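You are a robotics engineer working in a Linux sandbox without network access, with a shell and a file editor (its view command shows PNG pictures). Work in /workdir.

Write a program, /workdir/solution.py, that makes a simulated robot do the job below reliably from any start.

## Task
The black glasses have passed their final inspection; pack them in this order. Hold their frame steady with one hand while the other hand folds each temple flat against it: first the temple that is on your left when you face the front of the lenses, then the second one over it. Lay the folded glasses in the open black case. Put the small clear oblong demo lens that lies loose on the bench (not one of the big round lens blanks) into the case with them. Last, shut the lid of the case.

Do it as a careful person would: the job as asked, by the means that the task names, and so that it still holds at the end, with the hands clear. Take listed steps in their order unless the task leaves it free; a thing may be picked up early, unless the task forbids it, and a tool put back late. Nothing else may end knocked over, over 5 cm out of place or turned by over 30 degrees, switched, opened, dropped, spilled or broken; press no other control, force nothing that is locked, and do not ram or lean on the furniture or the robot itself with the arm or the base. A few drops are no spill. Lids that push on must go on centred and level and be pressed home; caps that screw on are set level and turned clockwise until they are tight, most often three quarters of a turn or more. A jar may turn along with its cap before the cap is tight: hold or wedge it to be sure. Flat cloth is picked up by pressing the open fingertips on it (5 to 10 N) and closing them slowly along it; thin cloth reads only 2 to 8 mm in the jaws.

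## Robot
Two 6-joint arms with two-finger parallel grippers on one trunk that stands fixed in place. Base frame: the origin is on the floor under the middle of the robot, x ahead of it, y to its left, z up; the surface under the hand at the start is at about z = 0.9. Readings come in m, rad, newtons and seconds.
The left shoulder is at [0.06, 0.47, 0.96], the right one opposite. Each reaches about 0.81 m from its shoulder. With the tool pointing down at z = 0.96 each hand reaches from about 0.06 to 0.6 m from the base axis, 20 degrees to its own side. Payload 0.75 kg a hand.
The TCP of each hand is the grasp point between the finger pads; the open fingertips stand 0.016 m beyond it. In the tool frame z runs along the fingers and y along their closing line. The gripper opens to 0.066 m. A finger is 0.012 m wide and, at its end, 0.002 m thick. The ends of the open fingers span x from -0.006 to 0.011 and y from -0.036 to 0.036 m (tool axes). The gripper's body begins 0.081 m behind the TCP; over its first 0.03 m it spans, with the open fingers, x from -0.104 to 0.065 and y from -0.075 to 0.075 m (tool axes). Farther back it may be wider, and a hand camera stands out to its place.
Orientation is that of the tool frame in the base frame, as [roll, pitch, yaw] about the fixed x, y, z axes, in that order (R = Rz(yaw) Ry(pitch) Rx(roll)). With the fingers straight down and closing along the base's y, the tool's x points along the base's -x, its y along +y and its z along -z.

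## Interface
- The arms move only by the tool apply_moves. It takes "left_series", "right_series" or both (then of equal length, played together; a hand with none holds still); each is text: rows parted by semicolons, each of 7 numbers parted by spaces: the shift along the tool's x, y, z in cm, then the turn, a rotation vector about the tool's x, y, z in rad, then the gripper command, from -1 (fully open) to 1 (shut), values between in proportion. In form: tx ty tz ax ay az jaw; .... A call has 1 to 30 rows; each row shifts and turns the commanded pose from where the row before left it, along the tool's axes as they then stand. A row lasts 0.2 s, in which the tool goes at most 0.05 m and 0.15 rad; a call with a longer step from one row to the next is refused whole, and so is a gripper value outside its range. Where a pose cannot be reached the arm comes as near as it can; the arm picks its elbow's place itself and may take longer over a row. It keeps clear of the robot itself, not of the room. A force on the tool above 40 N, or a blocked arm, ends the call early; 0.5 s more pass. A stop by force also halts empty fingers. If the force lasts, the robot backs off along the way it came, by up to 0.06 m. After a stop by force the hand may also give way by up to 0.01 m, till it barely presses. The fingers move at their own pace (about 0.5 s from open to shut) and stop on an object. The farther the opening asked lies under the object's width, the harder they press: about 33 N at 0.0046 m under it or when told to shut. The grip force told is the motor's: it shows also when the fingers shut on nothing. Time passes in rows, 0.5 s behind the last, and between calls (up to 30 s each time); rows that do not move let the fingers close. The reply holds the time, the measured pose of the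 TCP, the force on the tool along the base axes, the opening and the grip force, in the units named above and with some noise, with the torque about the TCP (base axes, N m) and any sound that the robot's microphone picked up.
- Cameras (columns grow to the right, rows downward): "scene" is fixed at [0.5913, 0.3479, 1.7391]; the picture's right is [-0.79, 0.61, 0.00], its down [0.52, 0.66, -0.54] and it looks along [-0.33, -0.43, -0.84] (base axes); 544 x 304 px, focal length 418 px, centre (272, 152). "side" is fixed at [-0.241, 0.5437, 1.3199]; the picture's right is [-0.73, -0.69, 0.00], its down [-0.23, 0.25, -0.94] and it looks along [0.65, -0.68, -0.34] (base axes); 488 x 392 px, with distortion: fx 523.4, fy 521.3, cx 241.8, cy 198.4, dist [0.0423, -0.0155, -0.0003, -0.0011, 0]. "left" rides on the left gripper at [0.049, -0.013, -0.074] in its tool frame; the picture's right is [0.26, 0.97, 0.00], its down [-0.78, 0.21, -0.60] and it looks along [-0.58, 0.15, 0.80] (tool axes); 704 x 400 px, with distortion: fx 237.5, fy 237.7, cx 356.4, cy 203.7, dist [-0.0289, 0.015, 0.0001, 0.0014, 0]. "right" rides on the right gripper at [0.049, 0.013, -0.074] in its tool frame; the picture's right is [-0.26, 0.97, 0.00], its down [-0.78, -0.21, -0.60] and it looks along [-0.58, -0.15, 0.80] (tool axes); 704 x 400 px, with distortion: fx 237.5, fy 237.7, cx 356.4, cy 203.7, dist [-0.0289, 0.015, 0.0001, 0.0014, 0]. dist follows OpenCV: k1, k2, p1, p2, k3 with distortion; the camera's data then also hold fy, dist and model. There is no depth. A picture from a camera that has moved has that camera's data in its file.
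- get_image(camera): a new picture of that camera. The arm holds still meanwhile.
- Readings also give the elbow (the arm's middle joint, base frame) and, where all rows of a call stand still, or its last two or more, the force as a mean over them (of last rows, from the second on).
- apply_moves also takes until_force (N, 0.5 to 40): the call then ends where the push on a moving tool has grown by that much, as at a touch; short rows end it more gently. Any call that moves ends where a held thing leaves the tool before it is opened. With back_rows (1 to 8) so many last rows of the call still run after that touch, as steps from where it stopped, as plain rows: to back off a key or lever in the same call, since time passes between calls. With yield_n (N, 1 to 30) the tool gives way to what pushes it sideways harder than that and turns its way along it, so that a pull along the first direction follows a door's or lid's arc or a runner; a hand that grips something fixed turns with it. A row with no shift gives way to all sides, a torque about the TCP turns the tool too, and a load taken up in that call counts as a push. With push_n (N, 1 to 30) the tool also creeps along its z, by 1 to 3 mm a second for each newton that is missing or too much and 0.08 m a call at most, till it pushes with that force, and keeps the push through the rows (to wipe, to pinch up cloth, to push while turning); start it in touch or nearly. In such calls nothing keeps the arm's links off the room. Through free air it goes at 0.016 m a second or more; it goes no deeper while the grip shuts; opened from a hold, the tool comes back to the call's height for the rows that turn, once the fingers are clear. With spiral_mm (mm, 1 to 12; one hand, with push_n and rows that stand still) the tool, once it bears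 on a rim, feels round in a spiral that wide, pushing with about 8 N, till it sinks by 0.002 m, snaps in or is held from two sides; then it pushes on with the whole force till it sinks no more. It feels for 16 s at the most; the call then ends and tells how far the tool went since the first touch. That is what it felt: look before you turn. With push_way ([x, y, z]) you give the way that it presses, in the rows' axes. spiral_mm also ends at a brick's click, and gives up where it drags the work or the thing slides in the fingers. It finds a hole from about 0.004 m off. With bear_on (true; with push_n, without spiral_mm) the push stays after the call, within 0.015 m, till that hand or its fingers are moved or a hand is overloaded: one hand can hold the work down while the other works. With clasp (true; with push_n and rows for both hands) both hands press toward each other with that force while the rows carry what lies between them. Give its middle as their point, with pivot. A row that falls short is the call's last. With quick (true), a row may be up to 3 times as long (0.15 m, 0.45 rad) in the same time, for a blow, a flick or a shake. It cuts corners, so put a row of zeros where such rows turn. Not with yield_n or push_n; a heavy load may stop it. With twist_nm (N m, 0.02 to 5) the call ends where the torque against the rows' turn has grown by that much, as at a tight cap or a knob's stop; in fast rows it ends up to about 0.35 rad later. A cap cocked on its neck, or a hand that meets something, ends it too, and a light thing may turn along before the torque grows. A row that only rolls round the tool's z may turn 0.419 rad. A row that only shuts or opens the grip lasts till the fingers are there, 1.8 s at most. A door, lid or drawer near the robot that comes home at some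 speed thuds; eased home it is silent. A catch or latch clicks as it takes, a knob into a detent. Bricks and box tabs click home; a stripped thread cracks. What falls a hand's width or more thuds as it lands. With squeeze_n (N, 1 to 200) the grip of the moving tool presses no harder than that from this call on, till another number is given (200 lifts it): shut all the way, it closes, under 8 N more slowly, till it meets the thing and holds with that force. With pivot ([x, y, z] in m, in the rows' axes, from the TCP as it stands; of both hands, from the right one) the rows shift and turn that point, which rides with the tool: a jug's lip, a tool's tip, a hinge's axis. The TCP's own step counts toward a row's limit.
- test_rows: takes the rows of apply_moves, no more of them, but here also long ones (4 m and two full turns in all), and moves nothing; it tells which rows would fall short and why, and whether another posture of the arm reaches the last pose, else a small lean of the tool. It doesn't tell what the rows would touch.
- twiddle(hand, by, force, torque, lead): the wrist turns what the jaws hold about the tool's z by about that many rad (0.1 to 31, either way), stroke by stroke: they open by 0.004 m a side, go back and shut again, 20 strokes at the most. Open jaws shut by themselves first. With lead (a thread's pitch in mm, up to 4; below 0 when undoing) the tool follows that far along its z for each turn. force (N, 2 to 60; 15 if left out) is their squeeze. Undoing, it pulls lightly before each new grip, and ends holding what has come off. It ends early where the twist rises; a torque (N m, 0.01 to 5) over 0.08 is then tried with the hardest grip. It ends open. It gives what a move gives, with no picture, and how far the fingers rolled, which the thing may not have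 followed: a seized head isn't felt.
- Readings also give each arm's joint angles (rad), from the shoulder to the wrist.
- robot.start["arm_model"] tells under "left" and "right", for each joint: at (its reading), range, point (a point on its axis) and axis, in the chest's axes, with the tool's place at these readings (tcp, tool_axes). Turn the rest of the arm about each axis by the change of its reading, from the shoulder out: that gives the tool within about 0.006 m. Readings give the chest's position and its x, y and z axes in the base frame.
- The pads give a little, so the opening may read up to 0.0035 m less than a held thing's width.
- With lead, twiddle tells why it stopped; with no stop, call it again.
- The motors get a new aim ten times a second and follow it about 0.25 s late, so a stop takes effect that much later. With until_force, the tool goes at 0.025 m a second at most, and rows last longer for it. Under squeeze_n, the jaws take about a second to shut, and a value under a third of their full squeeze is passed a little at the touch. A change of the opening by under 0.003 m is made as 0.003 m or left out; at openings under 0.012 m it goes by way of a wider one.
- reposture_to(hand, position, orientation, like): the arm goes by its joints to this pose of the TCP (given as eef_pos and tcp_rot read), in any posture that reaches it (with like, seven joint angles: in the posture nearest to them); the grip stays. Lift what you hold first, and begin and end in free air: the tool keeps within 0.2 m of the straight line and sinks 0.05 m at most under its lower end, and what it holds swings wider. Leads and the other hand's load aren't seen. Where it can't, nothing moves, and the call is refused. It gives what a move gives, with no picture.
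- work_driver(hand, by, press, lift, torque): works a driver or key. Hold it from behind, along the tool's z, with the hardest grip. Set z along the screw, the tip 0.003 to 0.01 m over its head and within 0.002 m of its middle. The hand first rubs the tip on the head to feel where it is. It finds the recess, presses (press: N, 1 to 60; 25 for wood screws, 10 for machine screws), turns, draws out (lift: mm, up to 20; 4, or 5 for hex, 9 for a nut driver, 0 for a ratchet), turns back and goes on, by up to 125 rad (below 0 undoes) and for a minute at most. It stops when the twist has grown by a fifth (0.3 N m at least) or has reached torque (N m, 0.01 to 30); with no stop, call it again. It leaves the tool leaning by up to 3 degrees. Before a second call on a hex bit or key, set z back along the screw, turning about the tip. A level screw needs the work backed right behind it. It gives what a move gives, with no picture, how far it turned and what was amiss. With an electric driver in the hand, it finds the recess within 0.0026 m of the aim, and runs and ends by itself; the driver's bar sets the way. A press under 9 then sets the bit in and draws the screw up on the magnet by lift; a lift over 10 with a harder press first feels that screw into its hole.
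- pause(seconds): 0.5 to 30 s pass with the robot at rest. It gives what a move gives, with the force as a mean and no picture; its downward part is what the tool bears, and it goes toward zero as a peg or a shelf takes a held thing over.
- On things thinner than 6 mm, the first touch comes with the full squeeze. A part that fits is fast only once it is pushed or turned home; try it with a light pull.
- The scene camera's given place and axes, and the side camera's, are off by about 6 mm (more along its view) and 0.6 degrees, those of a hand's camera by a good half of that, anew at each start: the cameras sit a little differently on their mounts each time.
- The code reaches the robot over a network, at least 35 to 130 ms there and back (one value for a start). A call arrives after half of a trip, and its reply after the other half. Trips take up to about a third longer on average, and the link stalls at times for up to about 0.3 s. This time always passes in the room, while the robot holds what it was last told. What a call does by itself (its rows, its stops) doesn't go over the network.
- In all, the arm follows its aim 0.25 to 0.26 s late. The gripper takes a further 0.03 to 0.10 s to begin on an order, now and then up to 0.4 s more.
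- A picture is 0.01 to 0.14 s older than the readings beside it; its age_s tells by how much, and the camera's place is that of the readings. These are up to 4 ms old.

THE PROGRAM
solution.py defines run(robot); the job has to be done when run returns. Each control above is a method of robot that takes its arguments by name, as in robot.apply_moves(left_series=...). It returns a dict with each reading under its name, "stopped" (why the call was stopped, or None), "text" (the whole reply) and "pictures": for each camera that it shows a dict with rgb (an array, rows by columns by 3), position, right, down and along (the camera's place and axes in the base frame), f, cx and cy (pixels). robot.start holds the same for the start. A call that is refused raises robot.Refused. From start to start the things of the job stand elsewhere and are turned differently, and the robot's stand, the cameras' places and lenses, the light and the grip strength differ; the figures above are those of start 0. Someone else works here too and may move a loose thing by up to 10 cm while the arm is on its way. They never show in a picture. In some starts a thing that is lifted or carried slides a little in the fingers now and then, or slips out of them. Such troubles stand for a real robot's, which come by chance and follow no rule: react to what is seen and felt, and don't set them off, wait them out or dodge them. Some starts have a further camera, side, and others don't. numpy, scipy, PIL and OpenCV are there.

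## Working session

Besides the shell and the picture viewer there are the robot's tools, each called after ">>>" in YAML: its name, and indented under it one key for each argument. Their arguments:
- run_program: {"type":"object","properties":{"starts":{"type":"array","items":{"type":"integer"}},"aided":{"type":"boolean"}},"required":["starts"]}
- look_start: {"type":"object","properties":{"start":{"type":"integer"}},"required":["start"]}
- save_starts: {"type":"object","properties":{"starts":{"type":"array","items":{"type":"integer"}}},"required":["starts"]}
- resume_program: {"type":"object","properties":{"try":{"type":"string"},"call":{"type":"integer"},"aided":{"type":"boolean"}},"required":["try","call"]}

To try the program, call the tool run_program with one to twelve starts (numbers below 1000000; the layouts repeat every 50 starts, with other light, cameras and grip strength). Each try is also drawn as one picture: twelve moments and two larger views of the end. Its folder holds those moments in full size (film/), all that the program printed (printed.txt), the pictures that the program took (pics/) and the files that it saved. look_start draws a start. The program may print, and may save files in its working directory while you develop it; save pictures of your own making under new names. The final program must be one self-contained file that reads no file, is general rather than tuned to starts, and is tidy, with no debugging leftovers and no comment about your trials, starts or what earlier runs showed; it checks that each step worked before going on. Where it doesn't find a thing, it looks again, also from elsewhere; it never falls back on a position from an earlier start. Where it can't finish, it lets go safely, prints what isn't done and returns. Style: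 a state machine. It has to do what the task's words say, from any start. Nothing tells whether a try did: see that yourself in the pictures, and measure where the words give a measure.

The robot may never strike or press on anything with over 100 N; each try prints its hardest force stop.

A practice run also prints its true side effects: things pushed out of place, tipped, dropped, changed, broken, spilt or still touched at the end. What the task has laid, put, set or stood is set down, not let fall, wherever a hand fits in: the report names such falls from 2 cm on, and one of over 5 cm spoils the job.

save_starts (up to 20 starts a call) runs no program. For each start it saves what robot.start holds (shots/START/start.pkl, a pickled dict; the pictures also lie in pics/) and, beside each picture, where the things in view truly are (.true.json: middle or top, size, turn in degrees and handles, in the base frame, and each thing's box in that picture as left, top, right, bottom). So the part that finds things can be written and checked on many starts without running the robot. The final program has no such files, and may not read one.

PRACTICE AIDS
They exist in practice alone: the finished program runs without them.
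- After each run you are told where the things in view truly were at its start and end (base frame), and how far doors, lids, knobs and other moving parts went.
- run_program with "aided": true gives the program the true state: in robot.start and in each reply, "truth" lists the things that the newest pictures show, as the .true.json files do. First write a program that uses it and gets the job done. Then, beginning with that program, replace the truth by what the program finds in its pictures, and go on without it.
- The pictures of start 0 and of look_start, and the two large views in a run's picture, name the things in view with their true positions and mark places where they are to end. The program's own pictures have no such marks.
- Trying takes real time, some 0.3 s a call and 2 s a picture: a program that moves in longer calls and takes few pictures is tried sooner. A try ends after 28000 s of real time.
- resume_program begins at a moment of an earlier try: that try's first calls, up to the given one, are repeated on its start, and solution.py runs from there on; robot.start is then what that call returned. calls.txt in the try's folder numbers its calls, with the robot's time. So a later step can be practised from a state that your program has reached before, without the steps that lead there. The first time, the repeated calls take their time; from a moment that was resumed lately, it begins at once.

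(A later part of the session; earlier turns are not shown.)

```bash
cd /workdir; for s in 4028 4034; do echo == $s; ls runs/056_start$s; grep -n -A45 "TAKE_LENS" runs/056_start$s/trace.txt | cut -c1-220 | head -90; done
```

```text
== 4028
calls.txt
film
film.png
log.pkl
pics
printed.txt
solution.py
state_0.pkl
state_109.pkl
state_123.pkl
state_124.pkl
state_127.pkl
state_133.pkl
state_145.pkl
state_154.pkl
state_160.pkl
state_180.pkl
state_193.pkl
state_24.pkl
state_34.pkl
state_46.pkl
state_59.pkl
state_77.pkl
state_83.pkl
state_98.pkl
trace.txt
34:  83  168 TAKE_LENS cpu 50 | 
35-  83  168   errand right lean 0 Lens [320.   -0.  902.5] rot [ 0.  0. 80.] ang [] sup 0.00/0
36-  86  178   track Lens [ 366.9 -253.6  901. ] rot [-0.3  0.  67.1] ang [] sup 0.89/80 newest 0.89/80
37-  88  179   track Lens [ 367.  -253.6  900.9] rot [-0.3 -0.1 67.1] ang [] sup 0.92/160 newest 0.89/80
38-  90  182   bear depth 3.5 F 20.1 tips [ 367.9 -254.   899.2] | 
39-  96  193   grasp right 0.0312
40-  98  194   load Lens [ 3.   0.  14.1] rot [180.   0. 180.] ang [] sup 0.78/54 w 0.0312 
41-  98  194 SET_DOWN cpu 52 | 
42- 100  198   load Lens [ 3.   0.  14.1] rot [180.   0. 180.] ang [] sup 0.72/54 w 0.0312 
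43- 103  200   load Lens [ 3.   0.  14.1] rot [180.   0. 180.] ang [] sup 0.71/54 w 0.0312 
44- 109  207   track Lens [320.8  -0.8 900.4] rot [-0.  -0.1 80.5] ang [] sup 0.84/80 newest 0.84/80
45: 109  207 TAKE_LENS cpu 52 | 
46- 109  207   errand left lean 10 
47- 112  217   track Lens [322.2  -1.2 901. ] rot [-0.1  0.  79.8] ang [] sup 0.81/80 newest 0.81/80
48- 116  221   track Lens [322.3  -1.1 901.5] rot [-0.4  0.2 79.9] ang [] sup 0.87/160 newest 0.88/80
49- 118  224   bear depth 3.5 F 17.2 tips [318.1  -1.5 899.7] | 
50: 123  234 PRINT TAKE_LENS: the grip has missed: the fingers stopped 0 mm apart
51- 123  234 RECOVER cpu 53 | 
52: 124  235 TAKE_LENS cpu 53 | 
53- 124  235   errand left lean 10 
54- 127  243   lose Lens [306.7  -2.6 901.1] rot [ 0.1  0.1 80.3] ang [] sup 0.82/80 seen elsewhere
55: 127  243 PRINT TAKE_LENS: lost track of the demo lens: seen elsewhere
56- 127  243 RECOVER cpu 53 | 
57- 133  249   found Lens [307.2  -2.9 901.6] rot [  0.1  -0.2 -99.9] ang [] sup 0.82/240
58: 133  249 TAKE_LENS cpu 54 | 
59- 133  249   errand left lean 20 
60- 135  254   track Lens [306.6  -2.7 901.3] rot [  0.3  -0.3 -99.6] ang [] sup 0.83/80 newest 0.83/80
61- 137  255   track Lens [306.6  -2.6 901.2] rot [  0.4  -0.4 -99.7] ang [] sup 0.85/160 newest 0.81/80
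62- 139  258   bear depth 3.5 F 14.8 tips [312.9  -4.5 901.1] | 
63- 143  264   grasp left 0.0509
64- 145  265   load Lens [10.3 -0.  13.7] rot [160.   0. -90.] ang [] sup 0.70/70 w 0.0509 
65- 145  265 STOW_LENS cpu 54 | 
66- 147  270   load Lens [10.3 -0.  13.7] rot [160.   0. -90.] ang [] sup 0.81/70 w 0.0509 
67- 147  270   track Case [427.2 157.7 913.1] rot [0.3 0.3 3.9] ang [138.4] sup 0.76/112 newest 0.76/112
68- 150  272   load Lens [10.3 -0.  13.7] rot [160.   0. -90.] ang [] sup 0.70/70 w 0.0509 
69- 150  272   track Case [427.2 157.8 913.2] rot [0.8 0.2 3.8] ang [139.3] sup 0.74/191 newest 0.65/79
70- 154  278 CHECK_CASE cpu 54 | 
71- 160  284   track Case [427.6 158.9 912.3] rot [0.2 0.3 4.1] ang [139.6] sup 0.76/484 newest 0.71/173
72- 160  284   packed Glasses [  1.1 -12.7   4.7] rot [-0.5  0.9 -1.7] ang [88.6 85.4] 0.69
73- 160  284   packed Lens [ 1.3 14.2 -5.8] rot [-18.6  -1.2   1.5] ang [] 0.56
74- 160  284 RAISE_LID cpu 55 | 
75- 160  284   lidgrip goal 76 shift 0.000 phi 45 cant 36
76- 162  290   track Case [427.9 158.6 912.5] rot [0.3 0.5 4. ] ang [139.8] sup 0.68/96 newest 0.68/96
77- 166  293   track Case [427.1 158.7 913. ] rot [0.3 0.6 4.1] ang [139.6] sup 0.69/176 newest 0.65/80
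78- 170  299   grasp left 0.0114
79- 180  317   lid Case [424.6 152.6 912.5] rot [0.  0.2 4.1] ang [78.7] sup 0.56/314
80- 180  317 SHUT_LID cpu 59 | 
81- 182  324   track Case [425.3 151.6 911.9] rot [0.1 0.2 4.7] ang [78.3] sup 0.44/52 newest 0.44/52
82- 184  326   track Case [425.5 151.8 911.5] rot [0.2 0.2 4.3] ang [78.4] sup 0.46/97 newest 0.44/43
83- 186  333 heard: click
84- 193  341   lid Case [425.  152.7 911.1] rot [-0.   0.2  4.1] ang [0.] sup 0.00/0
85- 193  341 FINISH cpu 61 | 
86- 194  348 PRINT The glasses and the lens are packed, and the case is shut.
87- 194  348 END real 518 s, cpu 61 s | 
== 4034
calls.txt
film
film.png
log.pkl
pics
printed.txt
solution.py
state_0.pkl
state_105.pkl
state_118.pkl
state_119.pkl
state_121.pkl
state_127.pkl
state_138.pkl
state_139.pkl
state_141.pkl
state_148.pkl
state_163.pkl
state_164.pkl
state_165.pkl
state_177.pkl
state_193.pkl
state_209.pkl
state_229.pkl
state_239.pkl
state_24.pkl
state_245.pkl
state_268.pkl
state_285.pkl
state_36.pkl
state_47.pkl
state_60.pkl
state_75.pkl
state_81.pkl
state_94.pkl
trace.txt
34:  81  176 TAKE_LENS cpu 49 | 
35-  81  176   errand right lean 10 Lens [400.   -0.  902.5] rot [  0.   0. -80.] ang [] sup 0.00/0
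36-  84  188   track Lens [ 454.4 -148.6  900.2] rot [  0.3   0.9 -81.6] ang [] sup 0.84/80 newest 0.84/80
37-  86  189   track Lens [ 454.5 -148.8  899.9] rot [  0.3   0.8 -81.8] ang [] sup 0.88/160 newest 0.88/80
38-  88  193   bear depth 3.5 F 11.2 tips [ 453.9 -144.6  899.4] | 
39-  92  200   grasp right 0.0310
40-  94  201   load Lens [-1.7 -0.5 14.8] rot [178.4  11.6 179.9] ang [] sup 0.88/54 w 0.0310 
41-  94  201 SET_DOWN cpu 51 | 
42-  96  204   load Lens [-1.7 -0.5 14.8] rot [178.4  11.6 179.9] ang [] sup 0.85/54 w 0.0310 
43- 100  208   load Lens [-1.7 -0.5 14.8] rot [178.4  11.6 179.9] ang [] sup 0.82/54 w 0.0310 
44- 105  214   track Lens [399.    0.4 898.8] rot [  0.1   0.1 -79.6] ang [] sup 0.87/80 newest 0.87/80
45: 105  214 TAKE_LENS cpu 51 | 
46- 105  214   errand left lean 10 
47- 108  224   track Lens [399.5  -5.2 899.4] rot [  0.1   0.1 -79.4] ang [] sup 0.79/80 newest 0.79/80
48- 111  227   track Lens [399.5  -5.2 899.5] rot [  0.1  -0.  -79.7] ang [] sup 0.83/160 newest 0.82/80
49- 113  230   bear depth 3.5 F 17.4 tips [402.7  -6.4 898.6] | 
50: 118  241 PRINT TAKE_LENS: the grip has missed: the fingers stopped 0 mm apart
51- 118  241 RECOVER cpu 51 | 
52: 119  242 TAKE_LENS cpu 51 | 
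53- 119  242   errand left lean 20 
54- 121  244   lose Lens [420.8 -12.2 900.2] rot [  0.2  -0.1 103.1] ang [] sup 0.84/80 seen elsewhere
55: 121  244 PRINT TAKE_LENS: lost track of the demo lens: seen elsewhere
56- 121  244 RECOVER cpu 52 | 
57- 127  252   found Lens [420.8 -11.3 899.4] rot [  0.1  -0.3 -77.2] ang [] sup 0.71/240
58: 127  252 TAKE_LENS cpu 52 | 
59- 127  252   errand left lean 30 
60- 129  257   track Lens [419.2 -10.8 899.4] rot [ -0.2  -0.3 -76.7] ang [] sup 0.75/80 newest 0.75/80
61- 132  260   track Lens [419.1 -10.8 899.4] rot [ -0.8  -0.2 -76.9] ang [] sup 0.80/160 newest 0.80/80
62- 134  263   bear depth 3.5 F 15.2 tips [427.4 -10.1 900.6] | 
63: 138  272 PRINT TAKE_LENS: the grip has missed: the fingers stopped 0 mm apart
64- 138  272 RECOVER cpu 52 | 
65: 139  274 TAKE_LENS cpu 52 | 
66- 139  274   errand left lean 30 
67- 141  275   lose Lens [404.9 -24.7 900.1] rot [ 0.4  0.1 92.2] ang [] sup 0.74/80 seen elsewhere
68: 141  275 PRINT TAKE_LENS: lost track of the demo lens: seen elsewhere
69- 141  275 RECOVER cpu 53 | 
70- 148  292   found Lens [405.1 -20.8 902.7] rot [ 0.   0.1 92.6] ang [] sup 0.81/240
71: 148  292 TAKE_LENS cpu 53 | 
72- 148  292   errand left lean 20 
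73- 152  305   track Lens [406.9 -25.9 900.6] rot [ 0.1  0.1 92.8] ang [] sup 0.78/80 newest 0.78/80
74- 154  306   track Lens [407.  -26.  899.6] rot [ 0.3  0.1 92.6] ang [] sup 0.81/160 newest 0.79/80
75- 157  311   bear depth 6.0 F 17.9 tips [413.8 -25.3 899.1] | 
76- 161  317   grasp left 0.0502
77- 163  318   load Lens [-5.1 -0.5 12.7] rot [-161.    -1.4  -90.6] ang [] sup 0.83/62 w 0.0502 
78- 163  318 STOW_LENS cpu 54 | 
79- 164  323 STOPPED stopped in row 15 (left hand): the held thing left the tool; the commanded pose is now the measured one
80- 164  323 PRINT STOW_LENS: a move was cut short: stopped in row 15 (left hand): the held thing left the tool; the commanded pose is now the measured one
81- 164  323 RECOVER cpu 54 | 
82- 165  323   lose Lens [432.2  79.4 973.1] rot [  19.1   13.  -177.1] ang [] sup 0.00/0 slipped out of the fingers
83- 165  323 PRINT RECOVER: lost track of the demo lens: slipped out of the fingers
84- 165  323 RECOVER cpu 54 | 
85- 177  340   found Lens [462.4  88.5 898.9] rot [ -0.7  -0.5 166.1] ang [] sup 0.70/350
86- 177  340 FREE_LENS cpu 54 | 
87- 177  340   drag right lean 45 at [ 0. -1.  4.] shift [ 12. -27.   0.]
88- 180  349   track Lens [462.9  95.4 900.2] rot [ -0.5  -0.4 166.3] ang [] sup 0.88/74 newest 0.89/80
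89- 183  351   track Lens [462.7  94.7 900.8] rot [ -0.   -0.6 166.6] ang [] sup 0.88/124 newest 0.87/52
90- 190  360   bear depth 6.2 F -2.7 tips [464.4  98.9 905.8] | 
91- 193  364   dragged Lens [465.5  90.  901.4] rot [  0.4  -0.3 164.8] ang [] sup 0.87/70
92- 193  364 FREE_LENS cpu 55 | 
93- 193  364   drag left lean 30 at [-1. -1.  4.] shift [ 11. -28.   0.]
94- 196  373   track Lens [465.2  85.  901.5] rot [  0.4  -0.4 164.8] ang [] sup 0.83/80 newest 0.83/80
95- 200  377   track Lens [465.4  85.  901.7] rot [  0.5  -0.4 164.7] ang [] sup 0.88/140 newest 0.86/60
96- 206  384   bear depth 6.2 F 7.6 tips [466.6  85.4 902.8] | 
97- 209  388   dragged Lens [478.9  60.9 902.1] rot [ -0.3  -0.3 -16. ] ang [] sup 0.86/56
98: 209  388 TAKE_LENS cpu 55 | 
99- 209  388   errand left lean 20 
100- 211  391   track Lens [480.   61.5 901.4] rot [ -0.2  -0.2 -14.7] ang [] sup 0.62/80 newest 0.62/80
101- 218  398   track Lens [480.2  61.4 901.7] rot [  0.2  -0.3 -14.2] ang [] sup 0.69/160 newest 0.69/80
102- 223  404   bear depth 6.0 F 13.4 tips [479.5  53.7 900. ] | 
103- 227  410   grasp left 0.0508
104- 229  411   load Lens [10.6 -0.4 11.4] rot [-160.4    2.2   89.1] ang [] sup 0.61/66 w 0.0508 
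105- 229  411 STOW_LENS cpu 56 | 
106- 231  415   load Lens [10.6 -0.4 11.4] rot [-160.4    2.2   89.1] ang [] sup 0.61/66 w 0.0508 
107- 231  415   track Case [434.9 193.2 913.2] rot [ 0.3 -0.2 95.3] ang [138.7] sup 0.71/127 newest 0.71/127
108- 233  417   load Lens [10.6 -0.4 11.4] rot [-160.4    2.2   89.1] ang [] sup 0.64/66 w 0.0508 
109- 233  417   track Case [435.  193.1 913.3] rot [ 0.2 -0.5 95.1] ang [138.6] sup 0.67/216 newest 0.60/87
110- 239  425 CHECK_CASE cpu 56 | 
111- 245  432   track Case [434.1 193.4 912.7] rot [ 0.5 -0.2 95.2] ang [138.6] sup 0.73/506 newest 0.68/174
112- 245  432   packed Glasses [ -3.  -11.    6.3] rot [-0.1  1.2 -0.3] ang [89.2 85.9] 0.70
113- 245  432   packed Lens [-2.5  4.9  0.6] rot [  0.7  -3.9 177.8] ang [] 0.73
114- 245  432 RAISE_LID cpu 57 | 
115- 245  432   lidgrip goal 76 shift 0.000 phi 45 cant -36
116- 248  445   track Case [433.8 193.9 912.4] rot [ 0.6  0.1 95.1] ang [139.8] sup 0.65/103 newest 0.65/103
117- 252  448   track Case [433.6 194.2 913.1] rot [ 0.7  0.  95.1] ang [139.7] sup 0.69/176 newest 0.70/76
118- 258  457   grasp left 0.0116
119- 268  480   lid Case [444.4 194.8 913.4] rot [-0.1  0.1 95.4] ang [85.9] sup 0.68/314
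120- 268  480 SHUT_LID cpu 60 | 
121- 270  486   track Case [444.9 195.2 910.6] rot [ 0.  -0.  95.5] ang [85.6] sup 0.75/57 newest 0.75/57
122- 275  491   track Case [445.1 195.4 910.6] rot [ 0.  -0.2 95.5] ang [85.8] sup 0.83/103 newest 0.82/46
123- 278  499 heard: click
```

```bash
cd /workdir; sed -n 1,620p solution.py
```

```text
"""Fold a pair of glasses, pack them and a demo lens into their case, and shut the lid.

The arms first survey the bench and calibrate themselves from those pictures. Each thing is
found by fitting its shape to the hand cameras' pictures, and is fitted again from close by
before and after it is handled. The job itself is the state machine at the end of the file.
"""
import collections
import contextlib
import copy
import enum
import itertools

import cv2
import numpy as np
from numpy import radians as rad
from numpy.linalg import norm
from scipy import ndimage
from scipy.interpolate import CubicSpline
from scipy.spatial import cKDTree
from scipy.spatial.transform import Rotation


class Setback(Exception):
    """A step did not work out; the state machine decides how to go on."""


class Blocked(Setback):
    """There is no room for a step, as far as is known."""


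# ---------------------------------------------------------------- geometry

UP = np.array([0.0, 0.0, 1.0])
DOWN = np.diag([-1.0, 1.0, -1.0])  # tool axes with the fingers straight down
MIRROR = np.diag([1.0, -1, 1, 1])  # from the robot's left side to its right


def rx(a):
    c, s = np.cos(a), np.sin(a)
    return np.array([[1, 0, 0], [0, c, -s], [0, s, c]])


def ry(a):
    c, s = np.cos(a), np.sin(a)
    return np.array([[c, 0, s], [0, 1, 0], [-s, 0, c]])


def rz(a):
    c, s = np.cos(a), np.sin(a)
    return np.array([[c, -s, 0], [s, c, 0], [0, 0, 1]])


def turn(vector):
    return cv2.Rodrigues(np.array(vector, float))[0]


def turn_of(axes):
    return Rotation.from_matrix(axes[:3, :3]).as_rotvec()


def frame(axes=np.eye(3), origin=(0, 0, 0)):
    pose = np.eye(4)
    pose[:3, :3], pose[:3, 3] = axes, origin
    return pose


def inverse(pose):
    return frame(pose[:3, :3].T, -pose[:3, :3].T @ pose[:3, 3])


def carry(pose, points):
    """Points given in a frame, in the axes that the frame itself is given in."""
    return np.asarray(points) @ pose[:3, :3].T + pose[:3, 3]


def shifted(pose, by):
    return frame(pose[:3, :3], pose[:3, 3] + by)


def backed(pose, by):
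    """A tool pose drawn back along the fingers."""
    return shifted(pose, -by * pose[:3, 2])


def about(axes, point):
    """The turn by these axes round a point."""
    return frame(axes, point - axes @ point)


def apart(a, b):
    """Distance and angle between two poses."""
    return norm(a[:3, 3] - b[:3, 3]), norm(turn_of(a[:3, :3].T @ b[:3, :3]))


def between(a, b, share):
    """The pose that lies some share of the way from a to b."""
    spin = turn_of(a[:3, :3].T @ b[:3, :3])
    return frame(a[:3, :3] @ turn(spin * share), a[:3, 3] + (b[:3, 3] - a[:3, 3]) * share)


def straight(a, b, step, angle=0.1):
    """Poses on the straight way from a (left out) to b."""
    distance, swing = apart(a, b)
    count = int(max(1, np.ceil(distance / step), np.ceil(swing / angle)))
    return [between(a, b, share) for share in np.arange(1, count + 1) / count]


def unit(vectors):
    return vectors / np.maximum(norm(vectors, axis=-1, keepdims=True), 1e-12)


def wrap(angle):
    return (angle + np.pi) % (2 * np.pi) - np.pi


def heading(pose):
    return np.arctan2(pose[1, 0], pose[0, 0])


def curve(knots, count, closed=False):
    """Evenly spaced points on a smooth curve through knots given in millimetres."""
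    knots = np.array(knots + knots[:1] if closed else knots, float) / 1000
    spline = CubicSpline(np.linspace(0, 1, len(knots)), knots,
                         bc_type="periodic" if closed else "natural")
    dense = spline(np.linspace(0, 1, 400))
    run = np.r_[0, np.cumsum(norm(np.diff(dense, axis=0), axis=1))]
    at = np.linspace(0, run[-1], count, endpoint=not closed)
    return np.column_stack([np.interp(at, run, column) for column in dense.T])


# ---------------------------------------------------------------- the arms

UPPER_ARM, UPPER_BEND, FOREARM, HAND = np.hypot(0.3, 0.06), np.arctan2(0.06, 0.3), 0.3, 0.2
TIP = 0.0163  # the fingertips stand this far beyond the TCP
TIPS = np.array([0.003, 0, TIP])  # the point midway between them
WIDEST = 0.066
# Joint ranges used here: inside the hard limits, and away from a straight elbow or wrist.
LOWEST = np.array([-2.9, -1.6, 0.66, -1.9, 0.33, -2.93])
HIGHEST = np.array([2.9, 1.15, 2.9, 1.9, 2.1, 2.93])
FINGER_BALLS = np.array([[0.002, 0.003, 0.009, 0.007], [0.001, 0.006, -0.002, 0.011],
                         [-0.001, 0.009, -0.017, 0.016], [-0.003, 0.012, -0.035, 0.022],
                         [-0.005, 0.015, -0.056, 0.030]])
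BODY_BALLS = np.array(
    [[x, y, -0.091, 0.021] for x in (-0.019, 0.011) for y in np.linspace(-0.06, 0.06, 6)]
    + [[0.05, 0.013, -0.077, 0.014], [0.05, -0.013, -0.077, 0.014], [-0.045, 0, -0.108, 0.02],
       [-0.076, 0.008, -0.103, 0.029], [-0.076, -0.008, -0.103, 0.029]]
    + [[-0.005, 0, z, 0.035] for z in (-0.125, -0.15, -0.175, -0.2)])
FINGERS = 2 * len(FINGER_BALLS)


class Arm:
    """One arm: its kinematics, its calibration, and where it is and is aimed."""

    def __init__(self, side, start):
        self.side = side
        model = start["arm_model"][side]
        self.shoulder = np.add(start["chest position"], model["point"][1])
        self.signs = np.array([-1.0, 1, 1, -1, 1, -1]) if side == "left" else np.ones(6)
        self.zero = np.zeros(6)  # what the true joint angles have over the read ones
        self.take_readings(start)
        self.aim_here()
        self.opening = WIDEST
        self.told_mount = inverse(self.forward(self.read)) @ camera_pose(start["pictures"][side])
        self.mount = self.told_mount

    def take_readings(self, reply):
        axes = Rotation.from_euler("xyz", reply[self.side + "_tcp_rot"]).as_matrix()
        self.read = self.solve(frame(axes, reply[self.side + "_eef_pos"]),
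                               np.delete(reply[self.side + "_joint angles"], 2))
        self.width = reply[self.side + "_gripper_width"]
        self.upthrust = reply[self.side + "_force"][2]

    def aim_here(self):
        """Note that the command now lies where the arm is."""
        self.aim = self.read.copy()
        self.bias = -self.sag(self.joints)
        self.sense = np.zeros(6)  # the way that each joint last moved

    @property
    def joints(self):
        return self.read + self.zero

    @property
    def pose(self):
        return self.forward(self.joints)

    def chain(self, joints):
        """The elbow's place, the wrist's place and the tool's pose."""
        q = joints * self.signs
        waist = rz(q[0])
        elbow = self.shoulder + (waist @ ry(q[1] + UPPER_BEND))[:, 2] * UPPER_ARM
        axes = waist @ ry(q[1] + q[2])
        wrist = elbow + axes[:, 2] * FOREARM
        axes = axes @ rz(q[3]) @ ry(q[4]) @ rz(q[5])
        return elbow, wrist, frame(axes, wrist + axes[:, 2] * HAND)

    def forward(self, joints):
        return self.chain(joints)[2]

    def solve(self, pose, near=None):
        """Joint angles for a pose; one that is too far off gives a straight elbow."""
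        x, y, z = pose[:3, 3] - pose[:3, 2] * HAND - self.shoulder
        out = np.hypot(x, y)
        span = np.hypot(out, z)
        cosine = (UPPER_ARM ** 2 + span ** 2 - FOREARM ** 2) / (2 * UPPER_ARM * span)
        waist = np.arctan2(y, x)
        upper = np.arctan2(out, z) - np.arccos(min(cosine, 1.0))
        fore = np.arctan2(out - UPPER_ARM * np.sin(upper), z - UPPER_ARM * np.cos(upper))
        w = (rz(waist) @ ry(fore)).T @ pose[:3, :3]
        q = self.signs * [waist, upper - UPPER_BEND, fore - upper + UPPER_BEND,
                          np.arctan2(w[1, 2], w[0, 2]), np.arccos(np.clip(w[2, 2], -1, 1)),
                          np.arctan2(w[2, 1], -w[2, 0])]
        return q if near is None else near + wrap(q - near)

    def trace(self, poses):
        """Joint angles for a run of poses; no joint jumps by a whole turn."""
        return list(np.unwrap([self.solve(pose) for pose in poses], axis=0))

    def in_reach(self, pose):
        """The pose, leant toward the shoulder about the fingertips as far as the reach asks."""
        tips = carry(pose, TIPS)
        axis = unit(np.cross(tips - self.shoulder, UP))
        for angle in rad(np.arange(0, 40, 2)):
            leant = about(turn(axis * angle), tips) @ pose
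            if self.solve(leant)[2] > LOWEST[2] + 0.1:
                return leant
        return pose

    def balls(self, joints, width):
        """Balls (x, y, z, radius) that cover the fingers, the hand and the forearm."""
        elbow, wrist, pose = self.chain(joints)
        finger = FINGER_BALLS + [0, width / 2, 0, 0]
        hand = np.vstack([finger, finger * [1, -1, 1, 1], BODY_BALLS])
        hand[:, :3] = carry(pose, hand[:, :3])
        forearm = [[*(wrist + (elbow - wrist) * t), 0.035] for t in (0.12, 0.25, 0.4, 0.6)]
        return np.vstack([hand, forearm])

    def sag(self, joints):
        """How far the aim has to lead each joint to bear the arm's weight."""
        return rad([0, 0.78 - 3.1 * self.stretch(joints), 0, 0, 0, 0])

    def friction(self, joints):
        """How far the aim has to lead each joint to keep it moving."""
        return rad([0.14, 0.42 + 1.57 * self.stretch(joints), 0.45, 0.26, 0.28, 0.32])

    @staticmethod
    def stretch(joints):
        return UPPER_ARM * np.sin(joints[1] + UPPER_BEND) + FOREARM * np.sin(joints[1] + joints[2])

    def aims_for(self, path):
        """Aims that make the soft joints follow a path of true joint angles."""
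        aims, last = [], self.joints
        for joints in path:
            moved = np.abs(joints - last) > 0.0015
            self.sense = np.where(moved, np.sign(joints - last), self.sense)
            last = np.where(moved, joints, last)
            aims.append(joints - self.zero + self.bias + self.sag(joints)
                        + self.sense * self.friction(joints))
        return aims

    def excess_lag(self):
        """How much farther the joints lag behind their aim than they do in free air."""
        return self.aim - self.read - self.bias - self.sag(self.joints) - self.sense * self.friction(self.joints)

    @property
    def strain(self):
        """How far the hand would move on if nothing held it back."""
        return apart(self.forward(self.joints + self.excess_lag()), self.pose)[0]

    def learn_lag(self):
        self.bias += 0.6 * self.excess_lag()

    def row(self, aim):
        """The text of the row that takes the command on to this aim."""
        step = inverse(self.forward(self.aim)) @ self.forward(aim)
        self.aim = aim
        numbers = [*step[:3, 3] * 100, *turn_of(step), 1 - 2 * self.opening / WIDEST]
        return " ".join(f"{number:.5f}" for number in numbers)

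    def swing(self, a, b, step=0.03, angle=0.11):
        """Joint angles from a (left out) to b, all joints moving evenly."""
        distance, swing = apart(self.forward(a), self.forward(b))
        count = int(max(1, np.ceil(distance / step), np.ceil(swing / angle),
                        np.ceil(np.abs(b - a).max() / (1.4 * angle))))
        return [a + (b - a) * t for t in np.arange(1, count + 1) / count]


def leeway(joints):
    """How far the nearest joint is from the end of its range."""
    return min((joints - LOWEST).min(), (HIGHEST - joints).min())


def gap(balls, others):
    """The least distance between two sets of balls."""
    between = norm(balls[:, None, :3] - others[None, :, :3], axis=2)
    return (between - balls[:, None, 3] - others[None, :, 3]).min()


class Body:
    """The robot: moves its arms and takes pictures."""

    def __init__(self, robot):
        self.robot = robot
        self.left, self.right = Arm("left", robot.start), Arm("right", robot.start)
        self.arms = (self.left, self.right)
        self.clicked = False  # whether a catch has been heard

    def other(self, arm):
        return self.right if arm is self.left else self.left

    def send(self, aims, rest=0, **options):
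        """Lead each arm's command through its list of aims, and then hold still for some rows."""
        steps = {arm: [] for arm in aims}
        for arm, targets in aims.items():
            for a, b in zip([arm.aim] + targets, targets):
                steps[arm] += arm.swing(a, b, 0.046, 0.14)
        count = max(len(row) for row in steps.values()) + rest
        for first in range(0, count, 30):
            numbers = range(first, min(count, first + 30))
            series = {arm.side + "_series": ";".join(arm.row(row[min(k, len(row) - 1)]) for k in numbers)
                      for arm, row in steps.items()}
            reply = self.robot.apply_moves(**series, **options)
            self.clicked |= "heard: click" in reply["text"]
            for arm in self.arms:
                arm.take_readings(reply)
            if reply["stopped"] or any(np.abs(arm.aim - arm.read).max() > 0.12 for arm in aims):
                for arm in aims:
                    arm.aim_here()
                raise Setback(f"a move was cut short: {reply['stopped']}")

    def follow(self, paths, free=True, rest=1):
        """Move arms along paths of true joint angles; free tells that they end in free air."""
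        self.send({arm: arm.aims_for(path) for arm, path in paths.items()}, rest)
        if free:
            for arm in paths:
                arm.learn_lag()

    def settle(self, arm, joints, within):
        """Work off what friction has left between the hand and where it should be, unless it touches first."""
        goal = arm.forward(joints)
        before = None
        for _ in range(5):
            distance, angle = apart(arm.pose, goal)
            if distance + 0.02 * angle < within:
                break
            if distance > 0.009 and before is not None:
                raise Setback(f"the {arm.side} hand is held up")
            if arm.strain > 0.009:
                return
            error = joints - arm.joints
            off = np.abs(error) * [0.5, 0.5, 0.35, 0.2, 0.2, 0.03] > 0.3 * within
            back = off & (np.sign(error) != arm.sense)
            stuck = np.zeros(6) if before is None else np.abs(arm.read - before) < 0.2 * np.abs(error)
            slack = np.sign(error) * arm.friction(joints) * np.where(back, 1.7, 0.15 * stuck)
            arm.sense = np.where(off, np.sign(error), arm.sense)
            before = arm.read
            self.send({arm: [arm.aim + off * (error + slack)]}, rest=1)
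        arm.learn_lag()

    def glide(self, arm, poses, step=0.02, within=None, free=True):
        """Take the tool through poses in straight lines."""
        way = []
        for a, b in zip([arm.pose] + poses, poses):
            way += straight(a, b, step, 5 * step)
        path = arm.trace([arm.pose] + way)[1:]
        if min(leeway(joints) for joints in path) < -0.09:
            raise Setback(f"the {arm.side} arm cannot go that way")
        self.follow({arm: path}, free)
        if within:
            self.settle(arm, path[-1], within)

    def jaws(self, arm, opening, squeeze=200):
        """Open or shut the fingers and wait till they stand."""
        arm.opening = min(opening, WIDEST)
        for _ in range(4):
            before = arm.width
            with contextlib.suppress(Setback):  # a fingertip that catches on the bench stops the call
                self.send({arm: [arm.aim]}, rest=1, squeeze_n=squeeze)
                if min(abs(arm.width - before), abs(arm.width - arm.opening)) < 0.001:
                    break

    def look(self, arm):
        picture = self.robot.get_image(camera=arm.side)["pictures"][arm.side]
        arm.read = arm.solve(camera_pose(picture) @ inverse(arm.told_mount), arm.read)
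        return View(picture, arm, self.other(arm))


# ---------------------------------------------------------------- pictures

# Convex parts of a finger, as seen from the hand's camera: x, y beyond its inner tip, z.
FINGER_PARTS = [
    np.array([[-0.003, 0, TIP], [0.008, 0, TIP], [0.008, 0.002, TIP], [-0.003, 0.002, TIP],
              [-0.028, 0.003, -0.04], [0.019, 0.003, -0.04], [0.019, 0.024, -0.04], [-0.028, 0.024, -0.04]]),
    np.array([[x, y, z] for y in (0.003, 0.027) for x, z in
              ((-0.028, -0.04), (0.018, -0.037), (0.026, -0.046), (0.027, -0.056), (0.018, -0.072),
               (-0.036, -0.072))])]


def camera_pose(picture):
    u, _, v = np.linalg.svd(np.column_stack([picture["right"], picture["down"], picture["along"]]))
    return frame(u @ v, picture["position"])


def sample(image, pixels):
    """Values of a float image at fractional pixels; NaN outside it."""
    flat = pixels.reshape(-1, 2).astype(np.float32)
    padded = np.pad(flat, ((0, 256 - len(flat) % 256), (0, 0))).reshape(-1, 256, 2)
    values = cv2.remap(image, padded, None, cv2.INTER_LINEAR, borderValue=np.nan)
    return values.ravel()[:len(flat)].reshape(pixels.shape[:-1])


def fixed(pixels):
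    """Pixels in the fixed-point form that OpenCV draws with shift=3."""
    return np.round(np.clip(pixels, -4000, 4000) * 8).astype(np.int32)


class View:
    """A hand camera's picture, with the pose that it was truly taken from."""

    def __init__(self, picture, arm, other):
        self.rgb = np.ascontiguousarray(picture["rgb"][..., :3])
        self.focal = np.array([picture["f"], picture.get("fy", picture["f"])])
        self.centre = np.array([picture["cx"], picture["cy"]])
        self.bend = np.array(picture.get("dist", np.zeros(5)), float)
        self.arm, self.read, self.width = arm, arm.read, arm.width
        self.other = (other, other.read, other.width)
        self.place()

    def place(self):
        """Set the pose from the arm's calibration, and mark what the two hands hide."""
        self.tool = self.arm.forward(self.read + self.arm.zero)
        self.pose = self.tool @ self.arm.mount
        hidden = np.zeros(self.rgb.shape[:2], np.uint8)
        for part, side in itertools.product(FINGER_PARTS, (-1, 1)):
            corners = carry(self.tool, (part + [0, self.width / 2, 0]) * [1, side, 1])
            cv2.fillConvexPoly(hidden, cv2.convexHull(fixed(self.project(corners))), 1, shift=3)
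        other, read, width = self.other
        balls = other.balls(read + other.zero, width)
        centres = carry(inverse(self.pose), balls[:, :3])
        coarse = np.mgrid[2:hidden.shape[0]:4, 2:hidden.shape[1]:4][::-1]
        nearest = self.rays(coarse.reshape(2, -1).T) @ centres.T
        struck = ((nearest > 0) & ((centres ** 2).sum(1) - nearest ** 2 < balls[:, 3] ** 2)).any(1)
        hidden |= cv2.resize(struck.reshape(coarse.shape[1:]).astype(np.uint8), hidden.shape[::-1])
        self.hidden = cv2.dilate(hidden, np.ones((5, 5), np.uint8)) > 0
        self.brightness = np.percentile(green(self)[~self.hidden], 80)
        self.layers = {}

    def from_frame(self, pose):
        """The same view, with its place told in another frame."""
        twin = copy.copy(self)
        twin.pose = inverse(pose) @ self.pose
        return twin

    def without(self, solids):
        """The same view, with what some convex solids cover marked as hidden."""
        twin, covered = copy.copy(self), np.zeros(self.hidden.shape, np.uint8)
        for points in solids:
            pixels = self.project(points[self.depth(points) > 0.02])
            if len(pixels) > 2:
                cv2.fillConvexPoly(covered, cv2.convexHull(fixed(pixels)), 1, shift=3)
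        twin.hidden, twin.layers = self.hidden | (cv2.dilate(covered, np.ones((5, 5), np.uint8)) > 0), {}
        return twin

    def depth(self, points):
        return (points - self.pose[:3, 3]) @ self.pose[:3, 2]

    def project(self, points, pose=None):
        pose = self.pose if pose is None else pose
        seen = (points - pose[:3, 3]) @ pose[:3, :3]
        flat = seen[..., :2] / np.maximum(seen[..., 2:], 1e-3)
        x, y = flat[..., 0], flat[..., 1]
        r = np.minimum(x * x + y * y, 3.5)
        k1, k2, p1, p2, k3 = self.bend
        gain = 1 + r * (k1 + r * (k2 + r * k3))
        tangential = np.clip([2 * p1 * x * y + p2 * (r + 2 * x * x), p1 * (r + 2 * y * y) + 2 * p2 * x * y], -0.1, 0.1)
        return np.stack([x * gain + tangential[0], y * gain + tangential[1]], -1) * self.focal + self.centre

    def rays(self, pixels):
        """Unit directions of pixels, in the camera's axes."""
        lens = np.array([[self.focal[0], 0, self.centre[0]], [0, self.focal[1], self.centre[1]], [0, 0, 1]])
        flat = cv2.undistortPoints(np.reshape(pixels, (-1, 1, 2)).astype(float), lens, self.bend)[:, 0]
        return unit(np.column_stack([flat, np.ones(len(flat))]))

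    def layer(self, cue):
        """The picture filtered by a cue, NaN where the hands hide it."""
        if cue not in self.layers:
            self.layers[cue] = np.where(self.hidden, np.nan, cue(self)).astype(np.float32)
        return self.layers[cue]

    def sees(self, points):
        return np.isfinite(sample(self.layer(green), self.project(points))) & (self.depth(points) > 0.02)


# ---------------------------------------------------------------- self-calibration

# Spread of the joints' zeros, the camera's place and the camera's turn, for one arm.
CALIBRATION_SPREAD = np.r_[rad([0.9, 0.4, 0.4, 2.5, 2.5, 2.5]), [0.004] * 3, rad([0.4] * 3)]


def features(view):
    grey = cv2.cvtColor(view.rgb, cv2.COLOR_RGB2GRAY)
    allowed = 1 - cv2.dilate(view.hidden.astype(np.uint8), np.ones((15, 15), np.uint8))
    sift = cv2.SIFT_create(contrastThreshold=0.012, enable_precise_upscale=True)
    points, looks = sift.detectAndCompute((255 * (grey / 255) ** 0.7).astype(np.uint8), allowed)
    if len(points) < 2:
        return np.zeros((0, 3)), np.zeros((0, 128))
    return view.rays([point.pt for point in points]), np.sqrt(looks / looks.sum(1, keepdims=True))


def matches(views):
    """Rows of (view, view, ray, ray) for the features that two views share."""
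    found = [features(view) for view in views]
    rows = [np.zeros((0, 8))]
    for (i, (rays_i, looks_i)), (j, (rays_j, looks_j)) in itertools.combinations(enumerate(found), 2):
        if len(rays_i) and len(rays_j):
            unlike = np.sqrt(np.maximum(0, 2 - 2 * looks_i @ looks_j.T))
            best, two = unlike.argmin(1), np.sort(unlike, 1)[:, :2]
            keep = (two[:, 0] < 0.8 * two[:, 1]) & (unlike.argmin(0)[best] == np.arange(len(best)))
            rows.append(np.column_stack([np.tile([i, j], (keep.sum(), 1)), rays_i[keep], rays_j[best[keep]]]))
    return np.vstack(rows)


def fingertips(views):
    """The open fingers' outermost corners, each with its pixel: the fingers stay dark in all views."""
    view, tips = views[0], []
    lightest = cv2.resize(np.max([green(v) for v in views], 0).astype(np.float32), None, fx=4, fy=4)
    for side in (-1, 1):
        finger = (FINGER_PARTS[0] + [0, view.width / 2 + 0.0003, 0]) * [1, side, 1]
        outline = 4 * view.project(finger, view.arm.told_mount)
        left, top = np.maximum(outline[1] - [300, 220], 0).astype(int)
        patch = lightest[top:top + 560, left:left + 600]
        dark = (patch < (np.percentile(patch, 5) + np.percentile(patch, 80)) / 2).astype(np.float32)
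        shape, corner = np.zeros((176, 192), np.float32), np.array([96, 40])
        cv2.fillConvexPoly(shape, cv2.convexHull(fixed(outline - outline[1] + corner)), 1, shift=3)
        _, likeness, _, at = cv2.minMaxLoc(cv2.matchTemplate(dark, shape, cv2.TM_CCOEFF_NORMED))
        if likeness > 0.8:
            tips.append((finger[1], (corner + at + [left, top] + 0.5) / 4 - 0.5))
    return tips


def calibrate(arms, views):
    """Find the joints' true zeros and the cameras' true mounts."""
    tips = {arm: [view for view in views if view.arm is arm and view.width > WIDEST - 0.003] for arm in arms}
    tips = {arm: (group[0], fingertips(group)) for arm, group in tips.items()}
    shared = matches(views)
    pairs = shared[:, :2].astype(int)

    def split(guess):
        return {arm: (part[:6], arm.told_mount @ frame(turn(part[9:]), part[6:9]))
                for arm, part in zip(arms, guess.reshape(2, 12))}

    def misfit(guess):
        parts = split(guess)
        poses = np.array([v.arm.forward(v.read + parts[v.arm][0]) @ parts[v.arm][1] for v in views])
        a = np.einsum("nij,nj->ni", poses[pairs[:, 0], :3, :3], shared[:, 2:5])
        b = np.einsum("nij,nj->ni", poses[pairs[:, 1], :3, :3], shared[:, 5:8])
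        base = poses[pairs[:, 1], :3, 3] - poses[pairs[:, 0], :3, 3]
        across_a, across_b = np.cross(base, a), np.cross(base, b)
        skew = (across_a * b).sum(1) / np.sqrt((across_a ** 2 + across_b ** 2).sum(1) + 1e-12)
        off = [view.project(corner, parts[arm][1]) - pixel
               for arm, (view, corners) in tips.items() for corner, pixel in corners]
        return np.concatenate([skew * views[0].focal[0], *off])

    guess, spread = np.zeros(24), np.tile(CALIBRATION_SPREAD, 2)
    for scale in (14, 10, 7, 5, 3.5, 2.5, 1.7, 1.2, 0.9, 0.7, 0.6, 0.6, 0.6):
        error = misfit(guess)
        slopes = np.array([(misfit(guess + 1e-5 * axis) - error) / 1e-5 for axis in np.eye(24)])
        weight = 1 / (1.5 * scale * (1 + (error / scale) ** 2)) ** 2
        weight[len(pairs):] = 1 / 0.6 ** 2
        guess -= np.linalg.solve((slopes * weight) @ slopes.T + np.diag(spread ** -2),
                                 (slopes * weight) @ error + guess / spread ** 2)
    if (np.abs(misfit(guess)[:len(pairs)]) < 1).sum() < 100 or np.abs(guess / spread).max() > 6:
        raise Setback("the pictures of the bench do not agree")
    for arm, (zero, mount) in split(guess).items():
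        arm.zero, arm.mount = zero, mount
    for view in views:
        view.place()


def green(view):
    return view.rgb[..., 1]


# ---------------------------------------------------------------- the bench and what stands on it

BENCH = 0.9


def yellowness(view):
    rgb = cv2.GaussianBlur(view.rgb.astype(np.float32), (0, 0), 1.5) + 4
    return np.log(rgb[..., 0] / rgb[..., 2])


def floor_plan(xs, ys, z):
    """A grid of points at one height."""
    return np.stack(np.meshgrid(xs, ys, [z], indexing="ij"), -1)[:, :, 0]


def ground_gap(points, things):
    """How far each point is from the nearest of some things, seen from above."""
    outlines = np.vstack([np.full((1, 3), 9.0)] + [thing.points() for thing in things])
    return cKDTree(outlines[:, :2]).query(points[..., :2])[0]


class Room:
    """A height map: space is free where a camera has looked through it at the bare bench."""

    CELL, TALL = 0.01, 0.32
    MARGIN = 0.012  # how far the hands stay from what is on the map, as long as that leaves them a way
    XS, YS = np.arange(0.05, 0.85, CELL), np.arange(-0.7, 0.7, CELL)

    def __init__(self, views):
        self.plan = floor_plan(self.XS, self.YS, BENCH)
        work = self.plan[(np.abs(self.plan[..., 0] - 0.38) < 0.12) & (np.abs(self.plan[..., 1]) < 0.4)]
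        self.shade = {}
        for arm in {view.arm for view in views}:
            seen = np.hstack([[sample(view.layer(cue), view.project(work)) for cue in (yellowness, green)]
                              for view in views if view.arm is arm])
            seen = seen[:, seen[1] > 0.6 * np.nanpercentile(seen[1], 80)]
            self.shade[arm] = np.percentile(seen[0], 60), np.median(seen[1])
```

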